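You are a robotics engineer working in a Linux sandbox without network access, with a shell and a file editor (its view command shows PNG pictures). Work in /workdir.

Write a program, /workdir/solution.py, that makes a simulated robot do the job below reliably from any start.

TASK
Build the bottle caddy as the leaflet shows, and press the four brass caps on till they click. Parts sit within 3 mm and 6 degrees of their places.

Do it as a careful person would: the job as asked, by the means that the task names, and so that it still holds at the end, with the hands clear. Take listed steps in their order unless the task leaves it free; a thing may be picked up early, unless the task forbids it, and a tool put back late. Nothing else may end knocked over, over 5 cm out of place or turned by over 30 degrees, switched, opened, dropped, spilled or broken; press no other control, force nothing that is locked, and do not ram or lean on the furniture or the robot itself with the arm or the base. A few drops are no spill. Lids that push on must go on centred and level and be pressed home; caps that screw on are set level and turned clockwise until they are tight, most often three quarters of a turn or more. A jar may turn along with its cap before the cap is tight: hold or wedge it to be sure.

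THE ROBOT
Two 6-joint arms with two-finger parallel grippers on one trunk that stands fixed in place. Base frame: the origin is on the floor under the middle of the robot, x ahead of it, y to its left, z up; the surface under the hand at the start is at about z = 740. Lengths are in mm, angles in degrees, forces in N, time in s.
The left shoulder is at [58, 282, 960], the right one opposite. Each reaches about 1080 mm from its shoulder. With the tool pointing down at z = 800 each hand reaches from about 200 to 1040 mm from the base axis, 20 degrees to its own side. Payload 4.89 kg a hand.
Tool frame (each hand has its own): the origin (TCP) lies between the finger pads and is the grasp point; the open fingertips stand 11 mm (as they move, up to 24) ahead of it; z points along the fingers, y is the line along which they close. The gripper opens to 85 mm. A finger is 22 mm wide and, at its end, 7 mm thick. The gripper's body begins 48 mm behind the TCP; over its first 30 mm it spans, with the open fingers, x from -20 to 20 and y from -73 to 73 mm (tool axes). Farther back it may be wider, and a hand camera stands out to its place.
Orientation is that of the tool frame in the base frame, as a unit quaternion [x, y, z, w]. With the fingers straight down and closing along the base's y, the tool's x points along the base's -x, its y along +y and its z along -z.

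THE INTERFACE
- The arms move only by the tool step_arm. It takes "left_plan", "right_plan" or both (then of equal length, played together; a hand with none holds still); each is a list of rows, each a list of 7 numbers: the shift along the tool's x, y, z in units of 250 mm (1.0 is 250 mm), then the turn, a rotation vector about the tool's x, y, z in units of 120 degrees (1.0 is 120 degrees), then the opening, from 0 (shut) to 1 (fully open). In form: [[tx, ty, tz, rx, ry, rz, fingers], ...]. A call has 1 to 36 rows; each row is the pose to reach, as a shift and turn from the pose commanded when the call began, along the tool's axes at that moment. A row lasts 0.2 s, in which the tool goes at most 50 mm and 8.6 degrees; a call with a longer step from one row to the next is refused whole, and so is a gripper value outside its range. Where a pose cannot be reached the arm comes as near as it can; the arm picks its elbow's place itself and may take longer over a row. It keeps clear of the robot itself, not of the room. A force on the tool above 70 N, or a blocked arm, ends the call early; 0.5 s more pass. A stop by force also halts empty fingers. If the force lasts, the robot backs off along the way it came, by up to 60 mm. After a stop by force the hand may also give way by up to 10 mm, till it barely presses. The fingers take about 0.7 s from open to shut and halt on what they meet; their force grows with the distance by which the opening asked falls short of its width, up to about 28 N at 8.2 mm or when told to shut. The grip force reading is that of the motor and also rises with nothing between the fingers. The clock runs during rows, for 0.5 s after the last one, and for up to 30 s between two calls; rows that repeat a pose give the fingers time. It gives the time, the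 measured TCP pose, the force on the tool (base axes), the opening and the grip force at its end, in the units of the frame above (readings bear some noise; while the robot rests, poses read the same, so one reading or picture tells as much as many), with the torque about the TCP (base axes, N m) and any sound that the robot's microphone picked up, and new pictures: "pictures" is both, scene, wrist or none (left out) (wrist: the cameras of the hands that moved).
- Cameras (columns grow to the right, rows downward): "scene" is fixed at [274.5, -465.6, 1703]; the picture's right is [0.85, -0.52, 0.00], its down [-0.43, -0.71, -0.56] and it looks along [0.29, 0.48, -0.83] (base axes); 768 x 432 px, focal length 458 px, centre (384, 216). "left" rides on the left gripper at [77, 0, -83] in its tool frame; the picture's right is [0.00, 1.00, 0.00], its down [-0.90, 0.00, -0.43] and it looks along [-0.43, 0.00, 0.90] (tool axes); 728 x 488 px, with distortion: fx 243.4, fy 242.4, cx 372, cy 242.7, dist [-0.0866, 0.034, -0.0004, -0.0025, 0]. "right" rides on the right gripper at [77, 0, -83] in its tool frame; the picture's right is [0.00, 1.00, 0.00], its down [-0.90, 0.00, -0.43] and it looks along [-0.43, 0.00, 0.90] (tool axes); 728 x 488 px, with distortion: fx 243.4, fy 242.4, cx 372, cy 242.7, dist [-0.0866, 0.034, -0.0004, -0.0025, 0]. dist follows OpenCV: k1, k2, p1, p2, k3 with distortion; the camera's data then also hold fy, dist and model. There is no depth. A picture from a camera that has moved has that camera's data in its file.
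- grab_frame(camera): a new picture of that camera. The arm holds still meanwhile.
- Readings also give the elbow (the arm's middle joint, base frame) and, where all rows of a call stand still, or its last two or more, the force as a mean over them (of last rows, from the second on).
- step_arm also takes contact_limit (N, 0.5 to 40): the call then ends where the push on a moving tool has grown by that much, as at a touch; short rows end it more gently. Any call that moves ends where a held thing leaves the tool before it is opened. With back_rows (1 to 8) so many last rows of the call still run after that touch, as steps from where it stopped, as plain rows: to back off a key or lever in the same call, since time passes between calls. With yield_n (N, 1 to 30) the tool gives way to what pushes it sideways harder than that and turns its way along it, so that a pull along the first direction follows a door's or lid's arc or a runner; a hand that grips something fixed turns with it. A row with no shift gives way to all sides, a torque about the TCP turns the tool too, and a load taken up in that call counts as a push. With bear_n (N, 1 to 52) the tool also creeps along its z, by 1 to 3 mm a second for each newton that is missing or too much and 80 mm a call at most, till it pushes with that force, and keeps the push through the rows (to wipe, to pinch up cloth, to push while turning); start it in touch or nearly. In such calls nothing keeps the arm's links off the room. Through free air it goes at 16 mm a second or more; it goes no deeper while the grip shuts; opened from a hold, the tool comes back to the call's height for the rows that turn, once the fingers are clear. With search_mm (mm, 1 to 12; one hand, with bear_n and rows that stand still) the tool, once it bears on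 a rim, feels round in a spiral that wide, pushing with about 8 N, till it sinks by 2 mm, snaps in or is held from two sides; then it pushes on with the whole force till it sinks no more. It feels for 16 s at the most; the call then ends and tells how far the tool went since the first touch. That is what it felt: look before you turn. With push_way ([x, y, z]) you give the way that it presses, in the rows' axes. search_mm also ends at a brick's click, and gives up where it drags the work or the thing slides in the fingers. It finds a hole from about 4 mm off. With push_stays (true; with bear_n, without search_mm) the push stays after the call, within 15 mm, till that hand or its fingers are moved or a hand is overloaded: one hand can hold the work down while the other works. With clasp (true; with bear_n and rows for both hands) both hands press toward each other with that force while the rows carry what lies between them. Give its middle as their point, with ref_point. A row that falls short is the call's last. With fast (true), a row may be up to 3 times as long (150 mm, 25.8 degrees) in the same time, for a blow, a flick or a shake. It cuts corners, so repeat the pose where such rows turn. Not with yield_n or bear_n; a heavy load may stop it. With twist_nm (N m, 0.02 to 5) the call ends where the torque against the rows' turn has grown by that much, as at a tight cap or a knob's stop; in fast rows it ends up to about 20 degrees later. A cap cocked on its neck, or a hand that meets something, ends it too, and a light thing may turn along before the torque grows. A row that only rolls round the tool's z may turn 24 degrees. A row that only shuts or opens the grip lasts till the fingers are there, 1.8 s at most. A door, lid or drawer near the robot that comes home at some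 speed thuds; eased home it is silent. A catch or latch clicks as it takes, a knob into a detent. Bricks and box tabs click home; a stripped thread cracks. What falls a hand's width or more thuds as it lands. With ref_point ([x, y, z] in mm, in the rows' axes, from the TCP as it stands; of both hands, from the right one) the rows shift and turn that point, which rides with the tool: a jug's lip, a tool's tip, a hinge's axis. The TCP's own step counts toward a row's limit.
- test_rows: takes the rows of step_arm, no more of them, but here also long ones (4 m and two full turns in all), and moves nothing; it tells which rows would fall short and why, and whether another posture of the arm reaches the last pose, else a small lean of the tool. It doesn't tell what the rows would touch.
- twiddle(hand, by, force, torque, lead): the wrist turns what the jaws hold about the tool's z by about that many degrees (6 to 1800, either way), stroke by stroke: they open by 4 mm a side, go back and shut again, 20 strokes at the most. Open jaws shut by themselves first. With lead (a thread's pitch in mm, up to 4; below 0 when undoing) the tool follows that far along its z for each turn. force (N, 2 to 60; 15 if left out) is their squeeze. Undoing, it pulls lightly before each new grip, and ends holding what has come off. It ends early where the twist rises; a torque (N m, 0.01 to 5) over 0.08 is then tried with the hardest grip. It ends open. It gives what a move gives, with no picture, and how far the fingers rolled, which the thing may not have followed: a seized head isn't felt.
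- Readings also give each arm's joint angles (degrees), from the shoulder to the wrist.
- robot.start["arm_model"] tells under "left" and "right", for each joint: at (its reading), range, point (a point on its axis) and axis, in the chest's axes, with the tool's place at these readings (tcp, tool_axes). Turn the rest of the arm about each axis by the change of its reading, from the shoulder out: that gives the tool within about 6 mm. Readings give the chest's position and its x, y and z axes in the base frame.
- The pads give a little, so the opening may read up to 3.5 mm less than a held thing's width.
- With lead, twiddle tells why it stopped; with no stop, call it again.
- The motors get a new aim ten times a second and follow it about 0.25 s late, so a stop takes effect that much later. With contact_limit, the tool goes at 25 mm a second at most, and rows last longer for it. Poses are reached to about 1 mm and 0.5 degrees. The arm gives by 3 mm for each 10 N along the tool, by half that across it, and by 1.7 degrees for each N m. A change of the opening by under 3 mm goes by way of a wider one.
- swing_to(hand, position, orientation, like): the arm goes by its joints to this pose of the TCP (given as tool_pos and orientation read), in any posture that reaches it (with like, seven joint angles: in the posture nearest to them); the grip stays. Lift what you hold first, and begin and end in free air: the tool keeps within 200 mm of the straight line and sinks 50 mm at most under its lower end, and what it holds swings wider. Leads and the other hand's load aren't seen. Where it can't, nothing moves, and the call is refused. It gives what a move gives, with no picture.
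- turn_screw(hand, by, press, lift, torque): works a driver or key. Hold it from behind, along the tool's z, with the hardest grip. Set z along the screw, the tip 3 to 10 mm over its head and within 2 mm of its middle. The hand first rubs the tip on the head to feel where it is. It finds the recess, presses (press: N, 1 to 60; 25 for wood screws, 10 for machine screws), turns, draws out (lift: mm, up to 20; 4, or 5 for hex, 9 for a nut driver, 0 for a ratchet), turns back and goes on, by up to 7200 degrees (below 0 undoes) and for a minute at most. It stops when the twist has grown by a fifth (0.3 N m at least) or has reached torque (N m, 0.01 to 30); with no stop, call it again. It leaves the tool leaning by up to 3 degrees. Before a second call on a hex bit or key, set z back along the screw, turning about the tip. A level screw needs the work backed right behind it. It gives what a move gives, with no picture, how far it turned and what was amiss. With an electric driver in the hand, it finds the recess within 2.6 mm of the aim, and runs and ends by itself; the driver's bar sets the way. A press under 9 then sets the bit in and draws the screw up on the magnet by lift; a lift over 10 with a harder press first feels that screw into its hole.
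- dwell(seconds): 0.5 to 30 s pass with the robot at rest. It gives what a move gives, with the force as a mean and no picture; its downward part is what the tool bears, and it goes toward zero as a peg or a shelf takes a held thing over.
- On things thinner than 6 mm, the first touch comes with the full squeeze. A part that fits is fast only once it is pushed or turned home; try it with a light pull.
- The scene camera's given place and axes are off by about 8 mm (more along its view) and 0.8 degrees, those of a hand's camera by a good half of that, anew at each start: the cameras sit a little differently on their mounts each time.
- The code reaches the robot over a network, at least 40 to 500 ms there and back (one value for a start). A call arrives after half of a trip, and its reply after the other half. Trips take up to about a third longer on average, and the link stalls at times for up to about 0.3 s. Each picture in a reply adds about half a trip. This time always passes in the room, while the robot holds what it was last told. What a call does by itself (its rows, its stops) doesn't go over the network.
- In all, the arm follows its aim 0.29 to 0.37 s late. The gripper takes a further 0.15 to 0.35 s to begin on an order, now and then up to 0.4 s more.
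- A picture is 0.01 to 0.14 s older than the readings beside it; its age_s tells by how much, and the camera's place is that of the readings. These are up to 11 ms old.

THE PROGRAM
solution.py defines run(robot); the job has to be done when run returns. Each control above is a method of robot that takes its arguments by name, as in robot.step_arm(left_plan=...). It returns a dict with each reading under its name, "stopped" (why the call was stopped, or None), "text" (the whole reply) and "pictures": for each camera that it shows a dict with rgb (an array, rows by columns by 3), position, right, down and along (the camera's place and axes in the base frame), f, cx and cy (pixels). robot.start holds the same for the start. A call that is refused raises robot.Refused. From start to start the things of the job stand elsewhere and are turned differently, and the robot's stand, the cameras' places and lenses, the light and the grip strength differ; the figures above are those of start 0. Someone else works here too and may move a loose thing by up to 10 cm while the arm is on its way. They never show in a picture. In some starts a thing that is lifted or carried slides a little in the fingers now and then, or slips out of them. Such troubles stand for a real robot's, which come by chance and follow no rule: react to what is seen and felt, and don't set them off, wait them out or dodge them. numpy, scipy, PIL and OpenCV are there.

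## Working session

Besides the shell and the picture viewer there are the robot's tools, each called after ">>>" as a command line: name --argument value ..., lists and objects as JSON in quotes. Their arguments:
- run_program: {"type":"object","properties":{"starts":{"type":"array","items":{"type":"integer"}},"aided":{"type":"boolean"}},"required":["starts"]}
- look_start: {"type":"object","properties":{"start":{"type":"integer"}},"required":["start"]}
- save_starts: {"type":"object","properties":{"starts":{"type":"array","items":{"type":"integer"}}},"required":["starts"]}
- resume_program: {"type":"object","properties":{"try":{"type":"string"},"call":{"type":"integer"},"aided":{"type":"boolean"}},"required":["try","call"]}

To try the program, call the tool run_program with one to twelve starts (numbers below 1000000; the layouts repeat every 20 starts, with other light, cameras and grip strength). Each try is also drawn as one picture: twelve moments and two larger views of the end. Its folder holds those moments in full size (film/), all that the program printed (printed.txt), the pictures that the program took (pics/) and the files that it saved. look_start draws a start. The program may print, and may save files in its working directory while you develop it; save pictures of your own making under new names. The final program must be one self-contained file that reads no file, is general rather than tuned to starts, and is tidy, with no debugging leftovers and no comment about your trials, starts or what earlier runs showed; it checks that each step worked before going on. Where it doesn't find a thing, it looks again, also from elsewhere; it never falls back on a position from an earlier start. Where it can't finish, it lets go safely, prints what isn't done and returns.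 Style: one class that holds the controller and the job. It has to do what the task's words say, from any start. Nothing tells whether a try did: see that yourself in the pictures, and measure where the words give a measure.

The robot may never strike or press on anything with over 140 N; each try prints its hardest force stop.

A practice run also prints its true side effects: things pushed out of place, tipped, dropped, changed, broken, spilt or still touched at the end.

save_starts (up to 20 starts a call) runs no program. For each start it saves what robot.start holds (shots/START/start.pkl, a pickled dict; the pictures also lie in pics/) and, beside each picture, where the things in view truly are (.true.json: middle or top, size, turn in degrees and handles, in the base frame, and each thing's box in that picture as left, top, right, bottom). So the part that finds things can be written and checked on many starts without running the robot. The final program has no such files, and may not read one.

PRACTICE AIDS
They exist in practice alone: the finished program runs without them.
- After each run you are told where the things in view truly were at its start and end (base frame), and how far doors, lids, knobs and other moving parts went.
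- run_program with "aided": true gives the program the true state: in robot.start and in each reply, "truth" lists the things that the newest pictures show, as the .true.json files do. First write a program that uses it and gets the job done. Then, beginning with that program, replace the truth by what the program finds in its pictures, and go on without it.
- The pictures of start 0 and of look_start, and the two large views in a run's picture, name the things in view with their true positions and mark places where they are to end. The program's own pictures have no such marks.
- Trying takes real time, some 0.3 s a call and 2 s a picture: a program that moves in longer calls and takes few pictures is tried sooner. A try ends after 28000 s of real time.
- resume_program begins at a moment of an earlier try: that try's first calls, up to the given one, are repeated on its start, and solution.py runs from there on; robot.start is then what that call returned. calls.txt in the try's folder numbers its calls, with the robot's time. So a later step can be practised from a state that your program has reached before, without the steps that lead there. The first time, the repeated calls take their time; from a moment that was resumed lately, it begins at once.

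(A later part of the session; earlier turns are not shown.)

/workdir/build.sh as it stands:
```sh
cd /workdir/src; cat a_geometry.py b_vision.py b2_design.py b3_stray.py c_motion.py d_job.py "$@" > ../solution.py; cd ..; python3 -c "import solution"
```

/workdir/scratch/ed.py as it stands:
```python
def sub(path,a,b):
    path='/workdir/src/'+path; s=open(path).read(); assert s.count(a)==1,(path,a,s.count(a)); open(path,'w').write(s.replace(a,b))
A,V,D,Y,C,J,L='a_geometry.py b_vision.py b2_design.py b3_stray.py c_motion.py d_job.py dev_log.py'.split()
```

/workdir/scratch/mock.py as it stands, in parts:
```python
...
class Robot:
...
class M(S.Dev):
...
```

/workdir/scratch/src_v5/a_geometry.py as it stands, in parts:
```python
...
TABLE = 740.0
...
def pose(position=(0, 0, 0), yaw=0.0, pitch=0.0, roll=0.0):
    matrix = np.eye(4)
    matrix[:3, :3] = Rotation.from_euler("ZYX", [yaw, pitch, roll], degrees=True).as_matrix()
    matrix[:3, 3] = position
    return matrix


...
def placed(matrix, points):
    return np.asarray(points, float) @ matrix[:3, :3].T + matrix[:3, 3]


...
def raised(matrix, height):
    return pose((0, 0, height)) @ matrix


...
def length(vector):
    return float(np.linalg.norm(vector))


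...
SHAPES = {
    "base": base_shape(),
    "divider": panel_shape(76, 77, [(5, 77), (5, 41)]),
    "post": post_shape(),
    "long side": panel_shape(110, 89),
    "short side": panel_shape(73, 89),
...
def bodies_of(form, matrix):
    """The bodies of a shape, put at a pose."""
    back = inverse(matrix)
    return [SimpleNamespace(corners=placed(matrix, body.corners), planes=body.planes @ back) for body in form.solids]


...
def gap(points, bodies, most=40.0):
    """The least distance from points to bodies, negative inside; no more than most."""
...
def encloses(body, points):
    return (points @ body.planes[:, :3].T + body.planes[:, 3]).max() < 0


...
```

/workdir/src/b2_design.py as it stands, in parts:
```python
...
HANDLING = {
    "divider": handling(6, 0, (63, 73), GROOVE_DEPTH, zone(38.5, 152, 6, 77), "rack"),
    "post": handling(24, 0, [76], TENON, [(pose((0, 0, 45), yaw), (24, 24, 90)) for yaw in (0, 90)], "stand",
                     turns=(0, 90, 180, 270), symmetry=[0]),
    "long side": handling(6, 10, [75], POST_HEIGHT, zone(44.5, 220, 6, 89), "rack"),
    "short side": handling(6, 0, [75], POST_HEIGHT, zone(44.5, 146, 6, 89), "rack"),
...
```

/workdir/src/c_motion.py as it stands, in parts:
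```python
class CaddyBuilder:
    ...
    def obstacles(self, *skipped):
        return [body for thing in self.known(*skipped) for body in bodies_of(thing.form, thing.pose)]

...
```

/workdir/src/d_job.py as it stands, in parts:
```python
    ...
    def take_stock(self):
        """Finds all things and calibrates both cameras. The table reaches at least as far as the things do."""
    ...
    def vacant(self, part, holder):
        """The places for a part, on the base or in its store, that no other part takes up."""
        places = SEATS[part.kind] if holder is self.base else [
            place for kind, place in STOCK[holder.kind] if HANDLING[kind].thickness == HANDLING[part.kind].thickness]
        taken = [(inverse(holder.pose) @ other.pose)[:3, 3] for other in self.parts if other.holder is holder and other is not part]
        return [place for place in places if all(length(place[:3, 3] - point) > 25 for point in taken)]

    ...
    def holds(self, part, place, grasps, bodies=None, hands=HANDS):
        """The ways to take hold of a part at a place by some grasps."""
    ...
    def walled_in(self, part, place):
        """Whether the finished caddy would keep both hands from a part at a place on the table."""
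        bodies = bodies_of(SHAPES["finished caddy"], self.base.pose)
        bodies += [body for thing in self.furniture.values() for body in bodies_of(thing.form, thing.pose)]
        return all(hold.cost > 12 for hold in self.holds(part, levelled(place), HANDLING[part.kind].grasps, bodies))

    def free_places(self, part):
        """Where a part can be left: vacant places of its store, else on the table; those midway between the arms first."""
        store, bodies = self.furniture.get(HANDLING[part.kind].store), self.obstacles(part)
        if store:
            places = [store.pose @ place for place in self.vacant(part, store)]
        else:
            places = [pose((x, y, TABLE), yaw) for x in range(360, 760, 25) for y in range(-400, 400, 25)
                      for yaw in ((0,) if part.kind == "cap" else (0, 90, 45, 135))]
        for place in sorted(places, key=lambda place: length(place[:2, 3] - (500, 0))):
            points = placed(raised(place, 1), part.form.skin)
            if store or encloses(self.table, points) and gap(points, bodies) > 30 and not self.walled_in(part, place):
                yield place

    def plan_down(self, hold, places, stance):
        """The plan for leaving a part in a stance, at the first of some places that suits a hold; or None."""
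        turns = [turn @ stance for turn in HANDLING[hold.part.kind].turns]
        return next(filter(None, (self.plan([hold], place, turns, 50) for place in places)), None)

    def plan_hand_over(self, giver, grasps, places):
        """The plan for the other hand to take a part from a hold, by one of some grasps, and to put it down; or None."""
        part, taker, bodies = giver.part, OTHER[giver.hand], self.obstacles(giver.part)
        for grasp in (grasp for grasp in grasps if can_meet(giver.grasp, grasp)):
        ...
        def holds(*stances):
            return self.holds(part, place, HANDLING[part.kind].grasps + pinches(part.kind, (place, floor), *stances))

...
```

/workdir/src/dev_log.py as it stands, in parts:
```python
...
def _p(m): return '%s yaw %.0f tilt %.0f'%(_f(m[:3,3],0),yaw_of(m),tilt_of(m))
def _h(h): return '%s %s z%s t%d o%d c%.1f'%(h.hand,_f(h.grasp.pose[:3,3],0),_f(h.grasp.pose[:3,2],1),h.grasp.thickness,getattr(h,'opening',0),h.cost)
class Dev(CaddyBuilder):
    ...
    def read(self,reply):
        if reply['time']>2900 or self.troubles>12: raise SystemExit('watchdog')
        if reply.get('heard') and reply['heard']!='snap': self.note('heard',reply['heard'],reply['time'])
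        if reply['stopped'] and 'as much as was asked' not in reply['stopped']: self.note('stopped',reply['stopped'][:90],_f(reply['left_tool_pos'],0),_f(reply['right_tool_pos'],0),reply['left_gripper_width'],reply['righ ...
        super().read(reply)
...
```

View /workdir/scratch/a.png

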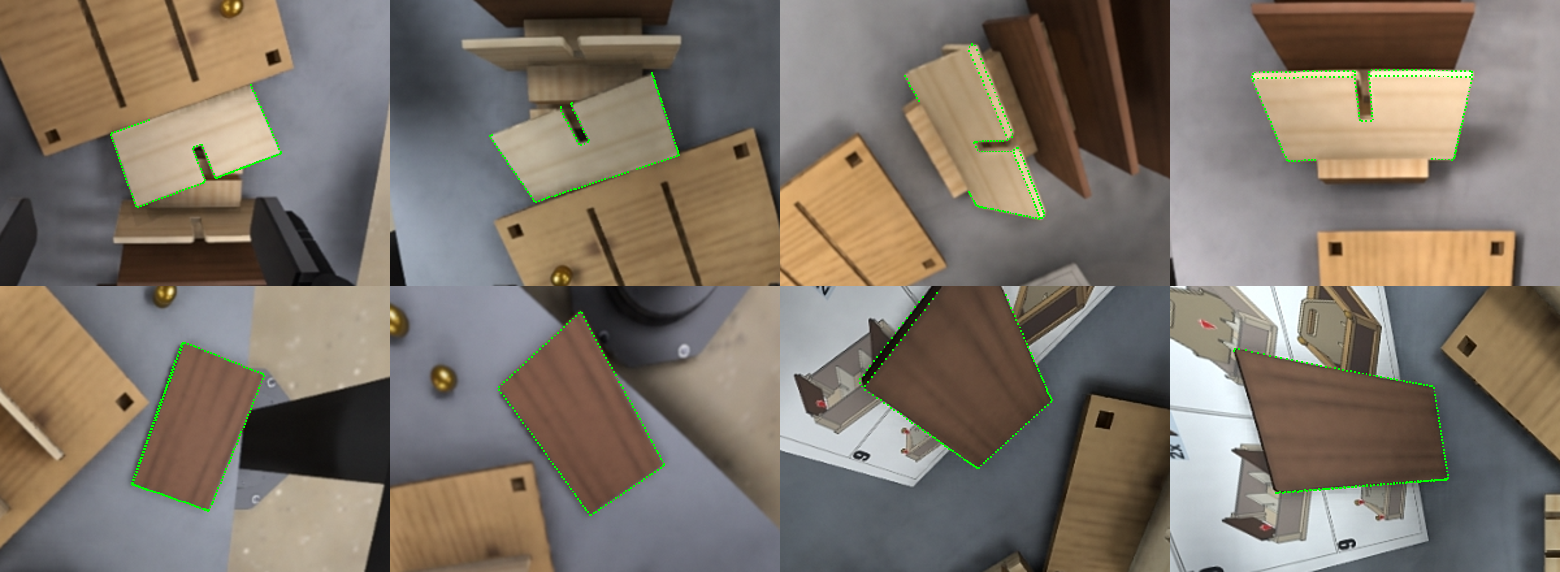

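```bash
cd /workdir/scratch && python3 - <<'E'
from ed import *
s=open('/workdir/src/'+J).read()
a=s.index('    def free_places('); b=s.index('    def plan_down(')
sub(J,s[a:b],'''    def free_places(self, part):
        """Where a part can be left: vacant places of its store, else on the table. Those come
        first that lie midway between the arms, have room around them and were not tried in vain."""
        store, bodies = self.furniture.get(HANDLING[part.kind].store), self.obstacles(part)
        if store:
            places = [(store.pose @ place, 0) for place in self.vacant(part, store)]
        else:
            places = [pose((x, y, TABLE), yaw) for x in range(360, 760, 25) for y in range(-400, 400, 25)
                      for yaw in ((0,) if part.kind == "cap" else (0, 90, 45, 135))]
            places = [(place, gap(placed(place, part.form.skin), bodies, 100)) for place in places
                      if encloses(self.table, placed(raised(place, 1), part.form.corners))]

        def drawback(place, room):
            tries = sum(length(place[:2, 3] - tool[:2, 3]) < 18 for _, tool in self.tried)
            return length(place[:2, 3] - (500, 0)) - 2 * room + 100 * max(0, tries - 1)

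        for place, room in sorted(places, key=lambda each: drawback(*each)):
            if store or room > 30 and not self.walled_in(part, place):
                yield place

''')
E
cd .. && sh build.sh dev_log.py && time sh scratch/mockall.sh 260
```

```text
0 24s cpu sim 831 161 The cadd 0 ['long side relay long side 8s left [-101 0 82] z[0.5 0.0 -0.9] t6 o20 c22.1 to [610 295 750] yaw 180 tilt 0 c23.4']
1 30s cpu sim 858 165 The cadd 1 ['cal relay cap early 2s right [0 0 26] z[0.0 0.0 -1.0] t20 o34 c1.2 to [410 -75 740] yaw 30 tilt 0 c2.3', 'long side relay long side 7s left [-101 0 82] z[0.5 0.0 -0.9] t6 o20 c22.1 to [610 195 750] yaw 180 tilt 0 c23.5']
2 28s cpu sim 840 160 The cadd 6 ['long side relay long side 8s left [-101 0 82] z[0.5 0.0 -0.9] t6 o20 c22.1 to [560 295 750] yaw 180 tilt 0 c23.2']
3 30s cpu sim 828 161 The cadd 1 ['long side relay long side 8s left [-101 0 82] z[0.5 0.0 -0.9] t6 o20 c22.0 to [560 195 750] yaw 180 tilt 0 c25.8']
4 28s cpu sim 841 160 The cadd 6 ['long side relay long side 8s left [-102 0 81] z[0.7 0.0 -0.7] t6 o20 c21.8 to [460 332 750] yaw 180 tilt 0 c23.8']
5 27s cpu sim 820 161 The cadd 1 ['long side relay long side 6s left [-108 0 94] z[0.5 0.0 -0.9] t6 o20 c23.9 to [510 245 750] yaw 180 tilt 0 c26.6']
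6 36s cpu sim 905 168 The cadd 4 ['cal relay cap early 4s right [0 0 26] z[0.0 0.0 -1.0] t20 o34 c1.3 to [385 125 740] yaw 0 tilt 0 c2.5', 'cal relay cap early 3s right [0 0 26] z[0.0 0.0 -1.0] t20 o34 c1.2 to [660 125 740] yaw 0 tilt 0 c2.4', 'long side relay
7 31s cpu sim 862 165 The cadd 1 ['cal relay cap early 2s right [0 0 26] z[0.0 0.0 -1.0] t20 o34 c1.1 to [410 25 740] yaw 0 tilt 0 c2.2', 'long side relay long side 6s left [-101 0 82] z[0.5 0.0 -0.9] t6 o20 c22.1 to [610 195 750] yaw 180 tilt 0 c23.5']
8 26s cpu sim 824 160 The cadd 4 ['long side relay long side 7s left [-101 0 82] z[0.5 0.0 -0.9] t6 o20 c22.4 to [660 245 750] yaw 180 tilt 0 c24.4']
9 55s cpu sim 905 169 The cadd 1 ['cal relay short rail early 5s NO PLAN', 'cal relay cap early 2s right [0 0 26] z[0.0 0.0 -1.0] t20 o34 c1.1 to [410 50 740] yaw 30 tilt 0 c2.3', 'divider relay short rail early 6s NO PLAN', 'divider relay short rail early 7s 
10 36s cpu sim 851 164 The cadd 6 ['cal relay cap early 4s left [0 0 26] z[0.0 0.0 -1.0] t20 o34 c1.2 to [485 -25 740] yaw -60 tilt 0 c3.1', 'long side relay long side 7s left [-101 0 82] z[0.5 0.0 -0.9] t6 o20 c22.1 to [560 295 750] yaw 180 tilt 0 c23.2']
11 28s cpu sim 822 161 The cadd 1 ['long side relay long side 8s left [-102 0 81] z[0.7 0.0 -0.7] t6 o20 c22.9 to [610 343 750] yaw 180 tilt 0 c26.2']
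12 26s cpu sim 846 159 The cadd 9 ['long side relay long side 7s left [-101 0 82] z[0.5 0.0 -0.9] t6 o20 c22.2 to [610 345 750] yaw 180 tilt 0 c23.5']
13 30s cpu sim 863 164 The cadd 6 ['cal relay short rail early 3s left [32 -0 26] z[0.0 0.0 -1.0] t24 o38 c2.3 to [485 125 740] yaw 90 tilt 0 c4.1', 'long side relay long side 8s left [-101 0 82] z[0.5 0.0 -0.9] t6 o20 c22.5 to [660 345 750] yaw 180 tilt 0 c24
14 38s cpu sim 903 169 The cadd 0 ['cal relay cap early 3s right [0 0 26] z[0.0 0.0 -1.0] t20 o34 c2.3 to [510 -100 740] yaw 30 tilt 0 c3.3', 'cal relay cap early 5s left [0 0 26] z[0.0 0.0 -1.0] t20 o34 c1.7 to [585 -125 740] yaw 60 tilt 0 c4.2', 'long side r
15 28s cpu sim 829 160 The cadd 5 ['long side relay long side 8s left [-102 0 81] z[0.7 0.0 -0.7] t6 o20 c21.8 to [510 282 750] yaw 180 tilt 0 c23.8']
16 36s cpu sim 877 165 The cadd 1 ['cal relay cap early 2s right [0 0 26] z[0.0 0.0 -1.0] t20 o34 c1.2 to [385 25 740] yaw 30 tilt 0 c2.3', 'long side relay long side 7s left [-101 0 82] z[0.5 0.0 -0.9] t6 o20 c22.1 to [610 195 750] yaw 180 tilt 0 c23.5']
17 35s cpu sim 866 165 The cadd 1 ['cal relay cap early 5s right [0 0 27] z[-0.3 0.0 -1.0] t20 o34 c26.7 to [435 -50 740] yaw 30 tilt 0 c27.8', 'long side relay long side 8s left [-101 0 82] z[0.5 0.0 -0.9] t6 o20 c22.0 to [560 245 750] yaw 180 tilt 0 c23.2']
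18 30s cpu sim 831 161 The cadd 0 ['long side relay long side 8s left [-102 0 81] z[0.7 0.0 -0.7] t6 o20 c21.8 to [510 245 750] yaw 180 tilt 0 c23.0']
19 31s cpu sim 860 165 The cadd 0 ['cal relay cap early 4s left [0 0 26] z[0.0 0.0 -1.0] t20 o34 c1.2 to [535 -125 740] yaw -60 tilt 0 c3.1', 'long side relay long side 7s left [-101 0 82] z[0.5 0.0 -0.9] t6 o20 c22.1 to [610 195 750] yaw 180 tilt 0 c23.5']
real	5m19.712s
user	10m30.428s
sys	0m0.341s
```

```bash
cd /workdir/scratch && grep -E "^!!|thing " mock9.txt | cut -c1-150 | awk '!/thing (5|6|7|8|9|10|11|12|13|4) /' | head -40; cat > t38.py <<'E'
from mock import *
import mock
mock.SEED=9; r=Robot(9); c=M(r)
with contextlib.redirect_stdout(io.StringIO()): c.take_stock()
for part in c.parts:
    if part.holder is None and c.walled_in(part,part.pose):
        bodies = S.bodies_of(S.SHAPES["finished caddy"], c.base.pose)+[b for t in c.furniture.values() for b in S.bodies_of(t.form, t.pose)]
        print(part.kind,S._p(part.pose),[S._h(h) for h in c.holds(part,part.pose,S.HANDLING[part.kind].grasps,bodies)],len(list(c.free_places(part))))
E
python3 t38.py
```

```text
  thing 0 leaflet [805.0 -115.0 740.0 0.0]
  thing 1 base [601.0 -6.0 760.0 -90.0]
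  thing 2 rack [560.0 306.0 740.0 90.0]
  thing 3 stand [560.0 -200.0 740.0 0.0]
  thing 14 post [650.0 -200.0 760.0 90.0]
  thing 15 long rail [740.0 -204.0 740.0 92.0]
  thing 16 long rail [720.0 -456.0 740.0 167.0]
  thing 17 short rail [600.0 -247.0 740.0 1.0]
  thing 18 short rail [615.0 -309.0 740.0 2.0]
  thing 19 cap [341.4 -243.9 740.0 0.0]
  thing 20 cap [538.5 -444.8 740.0 0.0]
  thing 21 cap [332.4 -31.5 740.0 0.0]
  thing 22 cap [465.7 -99.1 740.0 0.0]
!! 91.5 cal relay short rail early 5s NO PLAN
!! 91.5 cal relay cap early 2s right [0 0 26] z[0.0 0.0 -1.0] t20 o34 c1.1 to [410 50 740] yaw 30 tilt 0 c2.3
!! 159.4 divider relay short rail early 6s NO PLAN
!! 192.9 divider relay short rail early 7s NO PLAN
!! 232.4 post relay short rail early 3s right [-32 0 26] z[0.0 0.0 -1.0] t24 o29 c19.4 to [385 -100 740] yaw 90 tilt 0 c21.1
!! 431.0 long side relay long side  7s left [-101 0 82] z[0.5 0.0 -0.9] t6 o20 c22.0 to [560 195 750] yaw 180 tilt 0 c23.2
short rail [600 -247 740] yaw 1 tilt 0 ['right [-32 0 26] z[0.0 0.0 -1.0] t24 o29 c19.4'] 22
cap [466 -99 740] yaw 0 tilt 0 [] 96
```

>>> run_program --starts '[80,82,83,84,85,89,93,94,95,96,98,99]' --aided true

```text
start 80: the program ran to its end; ended at 1440 s after 685 calls; force stops 0; side effects: none; picture: runs/013_start80/film.png
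truly, at the start (base frame, mm): caddy base middle [615.0, 101.0, 750.0], turned 11.0 degrees; corner post middle [520.0, -100.0, 811.0], turned 90.0 degrees; corner post middle [580.0, -100.0, 811.0], turned 90.0 degrees; corner post middle [640.0, -100.0, 811.0], turned 90.0 degrees; corner post middle [700.0, -100.0, 811.0], turned 90.0 degrees; slotted divider middle [610.0, 295.0, 789.0], turned 0.0 degrees; short side middle [610.0, 369.0, 794.0], turned 0.0 degrees; long side middle [610.0, 443.0, 794.0], turned 0.0 degrees; slotted divider middle [610.0, 332.0, 789.0], turned 0.0 degrees; short side middle [610.0, 406.0, 794.0], turned 0.0 degrees; long side middle [610.0, 480.0, 794.0], turned 0.0 degrees; handle board middle [610.0, 517.0, 850.0], turned 0.0 degrees; long rail middle [625.0, -275.0, 748.0], turned 0.0 degrees; short rail middle [620.0, -164.0, 748.0], turned -1.0 degrees; long rail middle [651.0, -384.0, 748.0], turned -151.0 degrees; short rail middle [719.0, -229.0, 748.0], turned -3.0 degrees
truly, at the end (base frame, mm): caddy base middle [615.0, 101.0, 750.0], turned 11.0 degrees; corner post middle [745.0, 43.0, 811.0], turned 101.0 degrees; corner post middle [485.0, 158.0, 811.0], turned -79.0 degrees; corner post middle [515.0, 1.0, 811.0], turned 10.0 degrees; slotted divider middle [652.0, 107.0, 792.0], turned -79.0 degrees; short side middle [731.0, 122.0, 804.0], turned -80.0 degrees; long side middle [601.0, 179.0, 804.0], turned 10.0 degrees; slotted divider middle [577.0, 94.0, 792.0], turned -79.0 degrees; short side middle [500.0, 80.0, 804.0], turned -80.0 degrees; long side middle [630.0, 22.0, 804.0], turned 10.0 degrees; handle board middle [614.0, 101.0, 860.0], turned 10.0 degrees; long rail middle [629.0, 22.0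, 858.0], turned 10.0 degrees; short rail middle [731.0, 122.0, 858.0], turned -80.0 degrees; long rail middle [600.0, 180.0, 858.0], turned -170.0 degrees; short rail middle [500.0, 80.0, 858.0], turned 100.0 degrees; post cap middle [745.0, 43.0, 876.0], turned 170.0 degrees
==========================================================================================================================================================================================================================================================================================================================================================================================================================================================================================================================================================================================================================================================================================================================================================================================================================================================================================================================================================================================================================================================================================================================================================================================================================================================================================================================================================================================================================================================================================================================================================================================================================================================================================================================================================================================================================================================================================================================================================================================================================================================================================================================================================================================================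=========================================================================================================================================================================================================================================================================================================================================================================================

start 82: the program ran to its end; ended at 1822 s after 807 calls; force stops 0; side effects: none; picture: runs/013_start82/film.png
truly, at the start (base frame, mm): caddy base middle [516.0, 94.0, 750.0], turned 84.0 degrees; corner post middle [470.0, -100.0, 811.0], turned 90.0 degrees; corner post middle [530.0, -100.0, 811.0], turned 90.0 degrees; corner post middle [590.0, -100.0, 811.0], turned 90.0 degrees; corner post middle [650.0, -100.0, 811.0], turned 90.0 degrees; slotted divider middle [560.0, 295.0, 789.0], turned 0.0 degrees; short side middle [560.0, 369.0, 794.0], turned 0.0 degrees; long side middle [560.0, 443.0, 794.0], turned 0.0 degrees; slotted divider middle [560.0, 332.0, 789.0], turned 0.0 degrees; short side middle [560.0, 406.0, 794.0], turned 0.0 degrees; long side middle [560.0, 480.0, 794.0], turned 0.0 degrees; handle board middle [560.0, 517.0, 850.0], turned 0.0 degrees; long rail middle [555.0, -288.0, 748.0], turned 1.0 degrees; short rail middle [492.0, -160.0, 748.0], turned 1.0 degrees; long rail middle [691.0, -345.0, 748.0], turned 179.0 degrees; short rail middle [602.0, -222.0, 748.0], turned -7.0 degrees
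truly, at the end (base frame, mm): caddy base middle [514.0, 94.0, 750.0], turned 84.0 degrees; corner post middle [445.0, 218.0, 812.0], turned -96.0 degrees; corner post middle [605.0, 203.0, 811.0], turned 174.0 degrees; corner post middle [582.0, -31.0, 811.0], turned 84.0 degrees; corner post middle [422.0, -15.0, 811.0], turned -7.0 degrees; slotted divider middle [517.0, 132.0, 792.0], turned -6.0 degrees; short side middle [525.0, 210.0, 804.0], turned -6.0 degrees; long side middle [593.0, 86.0, 804.0], turned -96.0 degrees; slotted divider middle [509.0, 56.0, 792.0], turned -6.0 degrees; short side middle [502.0, -23.0, 804.0], turned -6.0 degrees; long side middle [434.0, 102.0, 804.0], turned -96.0 degrees; handle board middle [513.0, 94.0, 860.0], turned -96.0 degrees; long rail middle [433.0, 101.0, 858.0], turned 85.0 degrees; short rail middle [502.0, -22.0, 858.0], turned -6.0 degrees; long rail middle [594.0, 86.0, 858.0], turned -96.0 degrees; short rail middle [525.0, 211.0, 858.0], turned -6.0 degrees
================================================================================================================================================================================================================================================================================================================================================================================================================================================================================================================================================================================================================================================================================================================================================================================================================================================================================================================================================================================================================================================================================================================================================================================================================================================================================================================================================================================================================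===================================================================================================================================================================================================================================================================================================================================================================================================================================================================================================================================================================================================================================================================================================================================================================================================================================================================================================================================================================================================================================================================================================================================================================================

start 83: the program ran to its end; ended at 1331 s after 700 calls; force stops 0; side effects: none; picture: runs/013_start83/film.png
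truly, at the start (base frame, mm): caddy base middle [608.0, 12.0, 750.0], turned -136.0 degrees; corner post middle [470.0, -200.0, 811.0], turned 90.0 degrees; corner post middle [530.0, -200.0, 811.0], turned 90.0 degrees; corner post middle [590.0, -200.0, 811.0], turned 90.0 degrees; corner post middle [650.0, -200.0, 811.0], turned 90.0 degrees; slotted divider middle [560.0, 195.0, 789.0], turned 0.0 degrees; short side middle [560.0, 269.0, 794.0], turned 0.0 degrees; long side middle [560.0, 343.0, 794.0], turned 0.0 degrees; slotted divider middle [560.0, 232.0, 789.0], turned 0.0 degrees; short side middle [560.0, 306.0, 794.0], turned 0.0 degrees; long side middle [560.0, 380.0, 794.0], turned 0.0 degrees; handle board middle [560.0, 417.0, 850.0], turned 0.0 degrees; long rail middle [583.0, -387.0, 748.0], turned 2.0 degrees; short rail middle [619.0, -257.0, 748.0], turned -180.0 degrees; long rail middle [583.0, -474.0, 748.0], turned -167.0 degrees; short rail middle [633.0, -317.0, 748.0], turned -9.0 degrees
truly, at the end (base frame, mm): caddy base middle [608.0, 12.0, 750.0], turned -136.0 degrees; corner post middle [467.0, -11.0, 811.0], turned -47.0 degrees; corner post middle [577.0, -127.0, 812.0], turned 44.0 degrees; corner post middle [748.0, 34.0, 811.0], turned 133.0 degrees; corner post middle [637.0, 150.0, 812.0], turned -136.0 degrees; slotted divider middle [635.0, 38.0, 792.0], turned -46.0 degrees; short side middle [693.0, 92.0, 804.0], turned -47.0 degrees; long side middle [662.0, -47.0, 804.0], turned 44.0 degrees; slotted divider middle [580.0, -15.0, 792.0], turned -46.0 degrees; short side middle [523.0, -70.0, 804.0], turned -47.0 degrees; long side middle [552.0, 70.0, 804.0], turned 44.0 degrees; handle board middle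 [607.0, 11.0, 860.0], turned 44.0 degrees; long rail middle [663.0, -47.0, 858.0], turned 43.0 degrees; short rail middle [522.0, -69.0, 858.0], turned 133.0 degrees; long rail middle [552.0, 70.0, 858.0], turned -137.0 degrees; short rail middle [692.0, 92.0, 858.0], turned -47.0 degrees
=============================================================================================================================================================================================================================================================================================================================================================================================================================================================================================================================================================================================================================================================================================================================================================================================================================================================================================================================================================================================================================================================================================================================================================================================================================================================================================================================================================================================================================================================================================================================================================================================================================================================================================================================================================================================================================================================================================================================================================================================================================================================================================================================================================================================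======================================================================================================================================================================================================================================================================================================================================================================================================

start 84: the program ran to its end; ended at 1245 s after 659 calls; force stops 0; side effects: none; picture: runs/013_start84/film.png
truly, at the start (base frame, mm): caddy base middle [520.0, 139.0, 750.0], turned -161.0 degrees; corner post middle [370.0, -100.0, 811.0], turned 90.0 degrees; corner post middle [430.0, -100.0, 811.0], turned 90.0 degrees; corner post middle [490.0, -100.0, 811.0], turned 90.0 degrees; corner post middle [550.0, -100.0, 811.0], turned 90.0 degrees; slotted divider middle [460.0, 295.0, 789.0], turned 0.0 degrees; short side middle [460.0, 369.0, 794.0], turned 0.0 degrees; long side middle [460.0, 443.0, 794.0], turned 0.0 degrees; slotted divider middle [460.0, 332.0, 789.0], turned 0.0 degrees; short side middle [460.0, 406.0, 794.0], turned 0.0 degrees; long side middle [460.0, 480.0, 794.0], turned 0.0 degrees; handle board middle [460.0, 517.0, 850.0], turned 0.0 degrees; long rail middle [400.0, -280.0, 748.0], turned 3.0 degrees; short rail middle [453.0, -176.0, 748.0], turned 2.0 degrees; long rail middle [443.0, -442.0, 748.0], turned 177.0 degrees; short rail middle [451.0, -226.0, 748.0], turned 3.0 degrees
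truly, at the end (base frame, mm): caddy base middle [519.0, 139.0, 750.0], turned -161.0 degrees; corner post middle [382.0, 176.0, 811.0], turned -71.0 degrees; corner post middle [435.0, 25.0, 812.0], turned 20.0 degrees; corner post middle [656.0, 103.0, 812.0], turned 109.0 degrees; corner post middle [603.0, 254.0, 811.0], turned -161.0 degrees; slotted divider middle [555.0, 152.0, 792.0], turned -71.0 degrees; short side middle [630.0, 179.0, 804.0], turned -71.0 degrees; long side middle [492.0, 215.0, 804.0], turned 19.0 degrees; slotted divider middle [483.0, 127.0, 792.0], turned -70.0 degrees; short side middle [408.0, 101.0, 804.0], turned -71.0 degrees; long side middle [545.0, 64.0, 804.0], turned 19.0 degrees; handle board middle [519.0, 139.0, 860.0], turned 20.0 degrees; long rail middle [545.0, 63.0, 858.0], turned 19.0 degrees; short rail middle [409.0, 101.0, 858.0], turned 109.0 degrees; long rail middle [492.0, 215.0, 858.0], turned -161.0 degrees; short rail middle [629.0, 179.0, 858.0], turned 109.0 degrees
======================================================================================================================================================================================================================================================================================================================================================================================================================================================================================================================================================================================================================================================================================================================================================================================================================================================================================================================================================================================================================================================================================================================================================================================================================================================================================================================================================================================================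=============================================================================================================================================================================================================================================================================================================================================================================================================================================================================================================================================================================================================================================================================================================================================================================================================================================================================================================================================================================================================================================================================================================================================================================================

start 85: the program ran to its end; ended at 1687 s after 762 calls; force stops 4, the hardest at 89 N; side effects: none; picture: runs/013_start85/film.png
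truly, at the start (base frame, mm): caddy base middle [602.0, 48.0, 750.0], turned -74.0 degrees; corner post middle [420.0, -150.0, 811.0], turned 90.0 degrees; corner post middle [480.0, -150.0, 811.0], turned 90.0 degrees; corner post middle [540.0, -150.0, 811.0], turned 90.0 degrees; corner post middle [600.0, -150.0, 811.0], turned 90.0 degrees; slotted divider middle [510.0, 245.0, 789.0], turned 0.0 degrees; short side middle [510.0, 319.0, 794.0], turned 0.0 degrees; long side middle [510.0, 393.0, 794.0], turned 0.0 degrees; slotted divider middle [510.0, 282.0, 789.0], turned 0.0 degrees; short side middle [510.0, 356.0, 794.0], turned 0.0 degrees; long side middle [510.0, 430.0, 794.0], turned 0.0 degrees; handle board middle [510.0, 467.0, 850.0], turned 0.0 degrees; long rail middle [596.0, -317.0, 748.0], turned -179.0 degrees; short rail middle [448.0, -474.0, 748.0], turned 27.0 degrees; long rail middle [534.0, -381.0, 748.0], turned 0.0 degrees; short rail middle [431.0, -235.0, 748.0], turned -7.0 degrees
truly, at the end (base frame, mm): caddy base middle [602.0, 47.0, 750.0], turned -75.0 degrees; corner post middle [494.0, 139.0, 811.0], turned -74.0 degrees; corner post middle [557.0, -86.0, 811.0], turned 16.0 degrees; corner post middle [711.0, -44.0, 811.0], turned 105.0 degrees; slotted divider middle [592.0, 84.0, 792.0], turned 16.0 degrees; long side middle [680.0, 69.0, 804.0], turned -75.0 degrees; slotted divider middle [613.0, 11.0, 792.0], turned 15.0 degrees; short side middle [634.0, -66.0, 804.0], turned 15.0 degrees; long side middle [525.0, 26.0, 804.0], turned -75.0 degrees; handle board middle [602.0, 48.0, 860.0], turned -74.0 degrees; long rail middle [680.0, 69.0, 858.0], turned -75.0 degrees; short rail middle [633.0, -65.0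, 858.0], turned 15.0 degrees; long rail middle [525.0, 26.0, 858.0], turned 106.0 degrees; short rail middle [572.0, 160.0, 858.0], turned 15.0 degrees; post cap middle [648.0, 181.0, 876.0], turned 116.0 degrees; post cap middle [557.0, -86.0, 876.0], turned 116.0 degrees
=============================================================================================================================================================================================================================================================================================================================================================================================================================================================================================================================================================================================================================================================================================================================================================================================================================================================================================================================================================================================================================================================================================================================================================================================================================================================================================================================================================================================================================================================================================================================================================================================================================================================================================================================================================================================================================================================================================================================================================================================================================================================================================================================================================================================================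======================================================================================================================================================================================================================================================================================================================================================================================

start 89: the program ran to its end; ended at 2298 s after 971 calls; force stops 0; side effects: none; picture: runs/013_start89/film.png
truly, at the start (base frame, mm): caddy base middle [601.0, -6.0, 750.0], turned -90.0 degrees; corner post middle [470.0, -200.0, 811.0], turned 90.0 degrees; corner post middle [530.0, -200.0, 811.0], turned 90.0 degrees; corner post middle [590.0, -200.0, 811.0], turned 90.0 degrees; corner post middle [650.0, -200.0, 811.0], turned 90.0 degrees; slotted divider middle [560.0, 195.0, 789.0], turned 0.0 degrees; short side middle [560.0, 269.0, 794.0], turned 0.0 degrees; long side middle [560.0, 343.0, 794.0], turned 0.0 degrees; slotted divider middle [560.0, 232.0, 789.0], turned 0.0 degrees; short side middle [560.0, 306.0, 794.0], turned 0.0 degrees; long side middle [560.0, 380.0, 794.0], turned 0.0 degrees; handle board middle [560.0, 417.0, 850.0], turned 0.0 degrees; long rail middle [740.0, -204.0, 748.0], turned 92.0 degrees; short rail middle [600.0, -247.0, 748.0], turned 1.0 degrees; long rail middle [720.0, -456.0, 748.0], turned 167.0 degrees; short rail middle [615.0, -309.0, 748.0], turned 2.0 degrees
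truly, at the end (base frame, mm): caddy base middle [601.0, -7.0, 750.0], turned -90.0 degrees; corner post middle [522.0, -124.0, 811.0], turned 0.0 degrees; corner post middle [681.0, -123.0, 811.0], turned 90.0 degrees; corner post middle [521.0, 111.0, 811.0], turned -90.0 degrees; slotted divider middle [601.0, 32.0, 792.0], turned 0.0 degrees; short side middle [601.0, 111.0, 804.0], turned 0.0 degrees; long side middle [682.0, -7.0, 804.0], turned -90.0 degrees; slotted divider middle [601.0, -44.0, 792.0], turned 0.0 degrees; short side middle [602.0, -124.0, 804.0], turned 0.0 degrees; long side middle [521.0, -6.0, 804.0], turned -90.0 degrees; handle board middle [601.0, -6.0, 860.0], turned -91.0 degrees; long rail middle [521.0, -7.0, 858.0], turned 90.0 degrees; short rail middle [601.0, 111.0, 858.0], turned 0.0 degrees; long rail middle [682.0, -7.0, 858.0], turned -90.0 degrees; short rail middle [602.0, -123.0, 858.0], turned 0.0 degrees; post cap middle [522.0, -124.0, 876.0], turned -158.0 degrees
=====================================================================================================================================================================================================================================================================================================================================================================================================================================================================================================================================================================================================================================================================================================================================================================================================================================================================================================================================================================================================================================================================================================================================================================================================================================================================================================================================================================================================================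==============================================================================================================================================================================================================================================================================================================================================================================================================================================================================================================================================================================================================================================================================================================================================================================================================================================================================================================================================================================================================================================================================================================================================================================

start 93: the program ran to its end; ended at 1453 s after 753 calls; force stops 0; side effects: none; picture: runs/013_start93/film.png
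truly, at the start (base frame, mm): caddy base middle [662.0, 155.0, 750.0], turned -88.0 degrees; corner post middle [570.0, -50.0, 811.0], turned 90.0 degrees; corner post middle [630.0, -50.0, 811.0], turned 90.0 degrees; corner post middle [690.0, -50.0, 811.0], turned 90.0 degrees; corner post middle [750.0, -50.0, 811.0], turned 90.0 degrees; slotted divider middle [660.0, 345.0, 789.0], turned 0.0 degrees; short side middle [660.0, 419.0, 794.0], turned 0.0 degrees; long side middle [660.0, 493.0, 794.0], turned 0.0 degrees; slotted divider middle [660.0, 382.0, 789.0], turned 0.0 degrees; short side middle [660.0, 456.0, 794.0], turned 0.0 degrees; long side middle [660.0, 530.0, 794.0], turned 0.0 degrees; handle board middle [660.0, 567.0, 850.0], turned 0.0 degrees; long rail middle [772.0, -198.0, 748.0], turned -178.0 degrees; short rail middle [811.0, -19.0, 748.0], turned 78.0 degrees; long rail middle [665.0, -264.0, 748.0], turned -5.0 degrees; short rail middle [577.0, -400.0, 748.0], turned 18.0 degrees
truly, at the end (base frame, mm): caddy base middle [662.0, 155.0, 750.0], turned -88.0 degrees; corner post middle [737.0, 276.0, 811.0], turned -178.0 degrees; corner post middle [577.0, 270.0, 812.0], turned -88.0 degrees; corner post middle [747.0, 41.0, 811.0], turned 92.0 degrees; corner post middle [586.0, 36.0, 811.0], turned 2.0 degrees; slotted divider middle [660.0, 194.0, 792.0], turned 2.0 degrees; short side middle [657.0, 273.0, 804.0], turned 2.0 degrees; long side middle [742.0, 159.0, 804.0], turned -88.0 degrees; slotted divider middle [663.0, 118.0, 792.0], turned 2.0 degrees; short side middle [666.0, 38.0, 804.0], turned 2.0 degrees; long side middle [582.0, 153.0, 804.0], turned -88.0 degrees; handle board middle [661.0, 156.0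, 860.0], turned -88.0 degrees; long rail middle [742.0, 158.0, 858.0], turned 92.0 degrees; short rail middle [657.0, 273.0, 858.0], turned -178.0 degrees; long rail middle [581.0, 153.0, 858.0], turned 92.0 degrees; short rail middle [666.0, 38.0, 858.0], turned 2.0 degrees
===========================================================================================================================================================================================================================================================================================================================================================================================================================================================================================================================================================================================================================================================================================================================================================================================================================================================================================================================================================================================================================================================================================================================================================================================================================================================================================================================================================================================================================================================================================================================================================================================================================================================================================================================================================================================================================================================================================================================================================================================================================================================================================================================================================================================================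========================================================================================================================================================================================================================================================================================================================================================================================

start 94: the program ran to its end; ended at 2903 s after 1086 calls; force stops 0; side effects: none; picture: runs/013_start94/film.png
truly, at the start (base frame, mm): caddy base middle [560.0, 53.0, 750.0], turned 176.0 degrees; corner post middle [470.0, -200.0, 811.0], turned 90.0 degrees; corner post middle [530.0, -200.0, 811.0], turned 90.0 degrees; corner post middle [590.0, -200.0, 811.0], turned 90.0 degrees; corner post middle [650.0, -200.0, 811.0], turned 90.0 degrees; slotted divider middle [560.0, 195.0, 789.0], turned 0.0 degrees; short side middle [560.0, 269.0, 794.0], turned 0.0 degrees; long side middle [560.0, 343.0, 794.0], turned 0.0 degrees; slotted divider middle [560.0, 232.0, 789.0], turned 0.0 degrees; short side middle [560.0, 306.0, 794.0], turned 0.0 degrees; long side middle [560.0, 380.0, 794.0], turned 0.0 degrees; handle board middle [560.0, 417.0, 850.0], turned 0.0 degrees; long rail middle [587.0, -381.0, 748.0], turned -1.0 degrees; short rail middle [405.0, -399.0, 748.0], turned 82.0 degrees; long rail middle [713.0, -469.0, 748.0], turned -14.0 degrees; short rail middle [601.0, -317.0, 748.0], turned -14.0 degrees
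truly, at the end (base frame, mm): caddy base middle [560.0, 53.0, 750.0], turned 176.0 degrees; corner post middle [438.0, -19.0, 811.0], turned -3.0 degrees; corner post middle [672.0, -35.0, 811.0], turned 86.0 degrees; corner post middle [682.0, 125.0, 812.0], turned 176.0 degrees; corner post middle [448.0, 140.0, 811.0], turned -94.0 degrees; slotted divider middle [599.0, 50.0, 792.0], turned -94.0 degrees; short side middle [678.0, 45.0, 804.0], turned -94.0 degrees; long side middle [566.0, 133.0, 804.0], turned -4.0 degrees; slotted divider middle [523.0, 55.0, 792.0], turned -94.0 degrees; short side middle [443.0, 60.0, 804.0], turned -94.0 degrees; long side middle [556.0, -27.0, 804.0], turned -4.0 degrees; handle board middle [561.0, 52.0, 860.0], turned -4.0 degrees; long rail middle [545.0, -116.0, 752.0], turned -5.0 degrees; short rail middle [405.0, -399.0, 748.0], turned 82.0 degrees; long rail middle [565.0, 133.0, 858.0], turned -4.0 degrees; short rail middle [601.0, -317.0, 748.0], turned -14.0 degrees
============================================================================================================================================================================================================================================================================================================================================================================================================================================================================================================================================================================================================================================================================================================================================================================================================================================================================================================================================================================================================================================================================================================================================================================================================================================================================================================================================================================================================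=======================================================================================================================================================================================================================================================================================================================================================================================================================================================================================================================================================================================================================================================================================================================================================================================================================================================================================================================================================================================================================================================================================================================================================================================

start 95: the program ran to its end; ended at 1590 s after 696 calls; force stops 0; side effects: none; picture: runs/013_start95/film.png
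truly, at the start (base frame, mm): caddy base middle [492.0, 61.0, 750.0], turned 47.0 degrees; corner post middle [420.0, -150.0, 811.0], turned 90.0 degrees; corner post middle [480.0, -150.0, 811.0], turned 90.0 degrees; corner post middle [540.0, -150.0, 811.0], turned 90.0 degrees; corner post middle [600.0, -150.0, 811.0], turned 90.0 degrees; slotted divider middle [510.0, 245.0, 789.0], turned 0.0 degrees; short side middle [510.0, 319.0, 794.0], turned 0.0 degrees; long side middle [510.0, 393.0, 794.0], turned 0.0 degrees; slotted divider middle [510.0, 282.0, 789.0], turned 0.0 degrees; short side middle [510.0, 356.0, 794.0], turned 0.0 degrees; long side middle [510.0, 430.0, 794.0], turned 0.0 degrees; handle board middle [510.0, 467.0, 850.0], turned 0.0 degrees; long rail middle [538.0, -317.0, 748.0], turned -3.0 degrees; short rail middle [521.0, -216.0, 748.0], turned -1.0 degrees; long rail middle [685.0, -432.0, 748.0], turned -161.0 degrees; short rail middle [525.0, -270.0, 748.0], turned 0.0 degrees
truly, at the end (base frame, mm): caddy base middle [492.0, 59.0, 750.0], turned 47.0 degrees; corner post middle [470.0, -81.0, 811.0], turned 47.0 degrees; corner post middle [353.0, 29.0, 811.0], turned -43.0 degrees; corner post middle [630.0, 90.0, 811.0], turned 137.0 degrees; corner post middle [514.0, 200.0, 811.0], turned -133.0 degrees; slotted divider middle [518.0, 86.0, 792.0], turned -43.0 degrees; short side middle [573.0, 144.0, 804.0], turned -43.0 degrees; long side middle [433.0, 114.0, 804.0], turned 47.0 degrees; slotted divider middle [466.0, 31.0, 792.0], turned -43.0 degrees; short side middle [412.0, -27.0, 804.0], turned -44.0 degrees; long side middle [550.0, 3.0, 804.0], turned -133.0 degrees; handle board middle [493.0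, 58.0, 860.0], turned 46.0 degrees; long rail middle [551.0, 4.0, 858.0], turned 47.0 degrees; short rail middle [411.0, -26.0, 858.0], turned -43.0 degrees; long rail middle [434.0, 114.0, 858.0], turned -133.0 degrees; short rail middle [572.0, 145.0, 858.0], turned -43.0 degrees
====================================================================================================================================================================================================================================================================================================================================================================================================================================================================================================================================================================================================================================================================================================================================================================================================================================================================================================================================================================================================================================================================================================================================================================================================================================================================================================================================================================================================================================================================================================================================================================================================================================================================================================================================================================================================================================================================================================================================================================================================================================================================================================================================================================================================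===============================================================================================================================================================================================================================================================================================================================================================================================

start 96: the program ran to its end; ended at 1653 s after 785 calls; force stops 0; side effects: none; picture: runs/013_start96/film.png
truly, at the start (base frame, mm): caddy base middle [537.0, 5.0, 750.0], turned -89.0 degrees; corner post middle [520.0, -200.0, 811.0], turned 90.0 degrees; corner post middle [580.0, -200.0, 811.0], turned 90.0 degrees; corner post middle [640.0, -200.0, 811.0], turned 90.0 degrees; corner post middle [700.0, -200.0, 811.0], turned 90.0 degrees; slotted divider middle [610.0, 195.0, 789.0], turned 0.0 degrees; short side middle [610.0, 269.0, 794.0], turned 0.0 degrees; long side middle [610.0, 343.0, 794.0], turned 0.0 degrees; slotted divider middle [610.0, 232.0, 789.0], turned 0.0 degrees; short side middle [610.0, 306.0, 794.0], turned 0.0 degrees; long side middle [610.0, 380.0, 794.0], turned 0.0 degrees; handle board middle [610.0, 417.0, 850.0], turned 0.0 degrees; long rail middle [613.0, -380.0, 748.0], turned -4.0 degrees; short rail middle [599.0, -252.0, 748.0], turned 4.0 degrees; long rail middle [607.0, -445.0, 748.0], turned -8.0 degrees; short rail middle [581.0, -316.0, 748.0], turned -10.0 degrees
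truly, at the end (base frame, mm): caddy base middle [537.0, 5.0, 750.0], turned -89.0 degrees; corner post middle [455.0, 122.0, 811.0], turned -89.0 degrees; corner post middle [459.0, -113.0, 811.0], turned 1.0 degrees; corner post middle [618.0, -111.0, 811.0], turned 91.0 degrees; slotted divider middle [537.0, 44.0, 792.0], turned 1.0 degrees; short side middle [534.0, 123.0, 804.0], turned 1.0 degrees; long side middle [617.0, 6.0, 804.0], turned -89.0 degrees; slotted divider middle [538.0, -32.0, 792.0], turned 1.0 degrees; short side middle [539.0, -112.0, 804.0], turned 1.0 degrees; long side middle [456.0, 5.0, 804.0], turned -89.0 degrees; handle board middle [537.0, 6.0, 860.0], turned -89.0 degrees; long rail middle [456.0, 4.0, 858.0], turned 91.0 degrees; short rail middle [539.0, -111.0, 858.0], turned 1.0 degrees; long rail middle [617.0, 6.0, 858.0], turned 91.0 degrees; short rail middle [535.0, 123.0, 858.0], turned 1.0 degrees; post cap middle [455.0, 122.0, 876.0], turned 92.0 degrees
===============================================================================================================================================================================================================================================================================================================================================================================================================================================================================================================================================================================================================================================================================================================================================================================================================================================================================================================================================================================================================================================================================================================================================================================================================================================================================================================================================================================================================================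====================================================================================================================================================================================================================================================================================================================================================================================================================================================================================================================================================================================================================================================================================================================================================================================================================================================================================================================================================================================================================================================================================================================================================================

start 98: the program ran to its end; ended at 1809 s after 884 calls; force stops 0; side effects: none; picture: runs/013_start98/film.png
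truly, at the start (base frame, mm): caddy base middle [571.0, 39.0, 750.0], turned 18.0 degrees; corner post middle [420.0, -150.0, 811.0], turned 90.0 degrees; corner post middle [480.0, -150.0, 811.0], turned 90.0 degrees; corner post middle [540.0, -150.0, 811.0], turned 90.0 degrees; corner post middle [600.0, -150.0, 811.0], turned 90.0 degrees; slotted divider middle [510.0, 245.0, 789.0], turned 0.0 degrees; short side middle [510.0, 319.0, 794.0], turned 0.0 degrees; long side middle [510.0, 393.0, 794.0], turned 0.0 degrees; slotted divider middle [510.0, 282.0, 789.0], turned 0.0 degrees; short side middle [510.0, 356.0, 794.0], turned 0.0 degrees; long side middle [510.0, 430.0, 794.0], turned 0.0 degrees; handle board middle [510.0, 467.0, 850.0], turned 0.0 degrees; long rail middle [509.0, -314.0, 748.0], turned -2.0 degrees; short rail middle [325.0, -178.0, 748.0], turned -81.0 degrees; long rail middle [614.0, -380.0, 748.0], turned 5.0 degrees; short rail middle [544.0, -267.0, 748.0], turned 0.0 degrees
truly, at the end (base frame, mm): caddy base middle [571.0, 39.0, 750.0], turned 18.0 degrees; corner post middle [483.0, -72.0, 812.0], turned 18.0 degrees; corner post middle [434.0, 80.0, 811.0], turned -73.0 degrees; corner post middle [706.0, -2.0, 812.0], turned 108.0 degrees; slotted divider middle [606.0, 51.0, 792.0], turned -72.0 degrees; short side middle [682.0, 75.0, 804.0], turned -72.0 degrees; long side middle [546.0, 116.0, 804.0], turned 17.0 degrees; slotted divider middle [534.0, 28.0, 792.0], turned -72.0 degrees; short side middle [458.0, 5.0, 804.0], turned 107.0 degrees; long side middle [594.0, -37.0, 804.0], turned 18.0 degrees; handle board middle [570.0, 39.0, 860.0], turned 18.0 degrees; long rail middle [595.0, -37.0, 858.0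], turned -162.0 degrees; short rail middle [458.0, 4.0, 858.0], turned -72.0 degrees; long rail middle [546.0, 116.0, 858.0], turned 18.0 degrees; short rail middle [682.0, 75.0, 858.0], turned 108.0 degrees; post cap middle [483.0, -72.0, 876.0], turned 172.0 degrees
==================================================================================================================================================================================================================================================================================================================================================================================================================================================================================================================================================================================================================================================================================================================================================================================================================================================================================================================================================================================================================================================================================================================================================================================================================================================================================================================================================================================================================================================================================================================================================================================================================================================================================================================================================================================================================================================================================================================================================================================================================================================================================================================================================================================================================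=================================================================================================================================================================================================================================================================================================================================================================================

start 99: the program ran to its end; ended at 1545 s after 698 calls; force stops 0; side effects: none; picture: runs/013_start99/film.png
truly, at the start (base frame, mm): caddy base middle [645.0, 26.0, 750.0], turned -6.0 degrees; corner post middle [520.0, -200.0, 811.0], turned 90.0 degrees; corner post middle [580.0, -200.0, 811.0], turned 90.0 degrees; corner post middle [640.0, -200.0, 811.0], turned 90.0 degrees; corner post middle [700.0, -200.0, 811.0], turned 90.0 degrees; slotted divider middle [610.0, 195.0, 789.0], turned 0.0 degrees; short side middle [610.0, 269.0, 794.0], turned 0.0 degrees; long side middle [610.0, 343.0, 794.0], turned 0.0 degrees; slotted divider middle [610.0, 232.0, 789.0], turned 0.0 degrees; short side middle [610.0, 306.0, 794.0], turned 0.0 degrees; long side middle [610.0, 380.0, 794.0], turned 0.0 degrees; handle board middle [610.0, 417.0, 850.0], turned 0.0 degrees; long rail middle [648.0, -364.0, 748.0], turned -4.0 degrees; short rail middle [671.0, -510.0, 748.0], turned 15.0 degrees; long rail middle [625.0, -430.0, 748.0], turned 0.0 degrees; short rail middle [451.0, -397.0, 748.0], turned 87.0 degrees
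truly, at the end (base frame, mm): caddy base middle [645.0, 26.0, 750.0], turned -6.0 degrees; corner post middle [520.0, -41.0, 812.0], turned -6.0 degrees; corner post middle [770.0, 94.0, 811.0], turned 174.0 degrees; corner post middle [753.0, -66.0, 811.0], turned 84.0 degrees; corner post middle [536.0, 118.0, 811.0], turned -95.0 degrees; slotted divider middle [682.0, 22.0, 792.0], turned -96.0 degrees; short side middle [762.0, 14.0, 804.0], turned -96.0 degrees; long side middle [653.0, 106.0, 804.0], turned -6.0 degrees; slotted divider middle [607.0, 30.0, 792.0], turned -96.0 degrees; short side middle [528.0, 38.0, 804.0], turned -96.0 degrees; long side middle [637.0, -54.0, 804.0], turned -6.0 degrees; handle board middle [644.0, 26.0, 860.0], turned -6.0 degrees; long rail middle [653.0, 106.0, 858.0], turned -6.0 degrees; short rail middle [761.0, 15.0, 858.0], turned 84.0 degrees; long rail middle [636.0, -54.0, 858.0], turned -6.0 degrees; short rail middle [528.0, 38.0, 858.0], turned -96.0 degrees
===================================================================================================================================================================================================================================================================================================================================================================================================================================================================================================================================================================================================================================================================================================================================================================================================================================================================================================================================================================================================================================================================================================================================================================================================================================================================================================================================================================================================================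================================================================================================================================================================================================================================================================================================================================================================================================================================================================================================================================================================================================================================================================================================================================================================================================================================================================================================================================================================================================================================================================================================================================================================================
```

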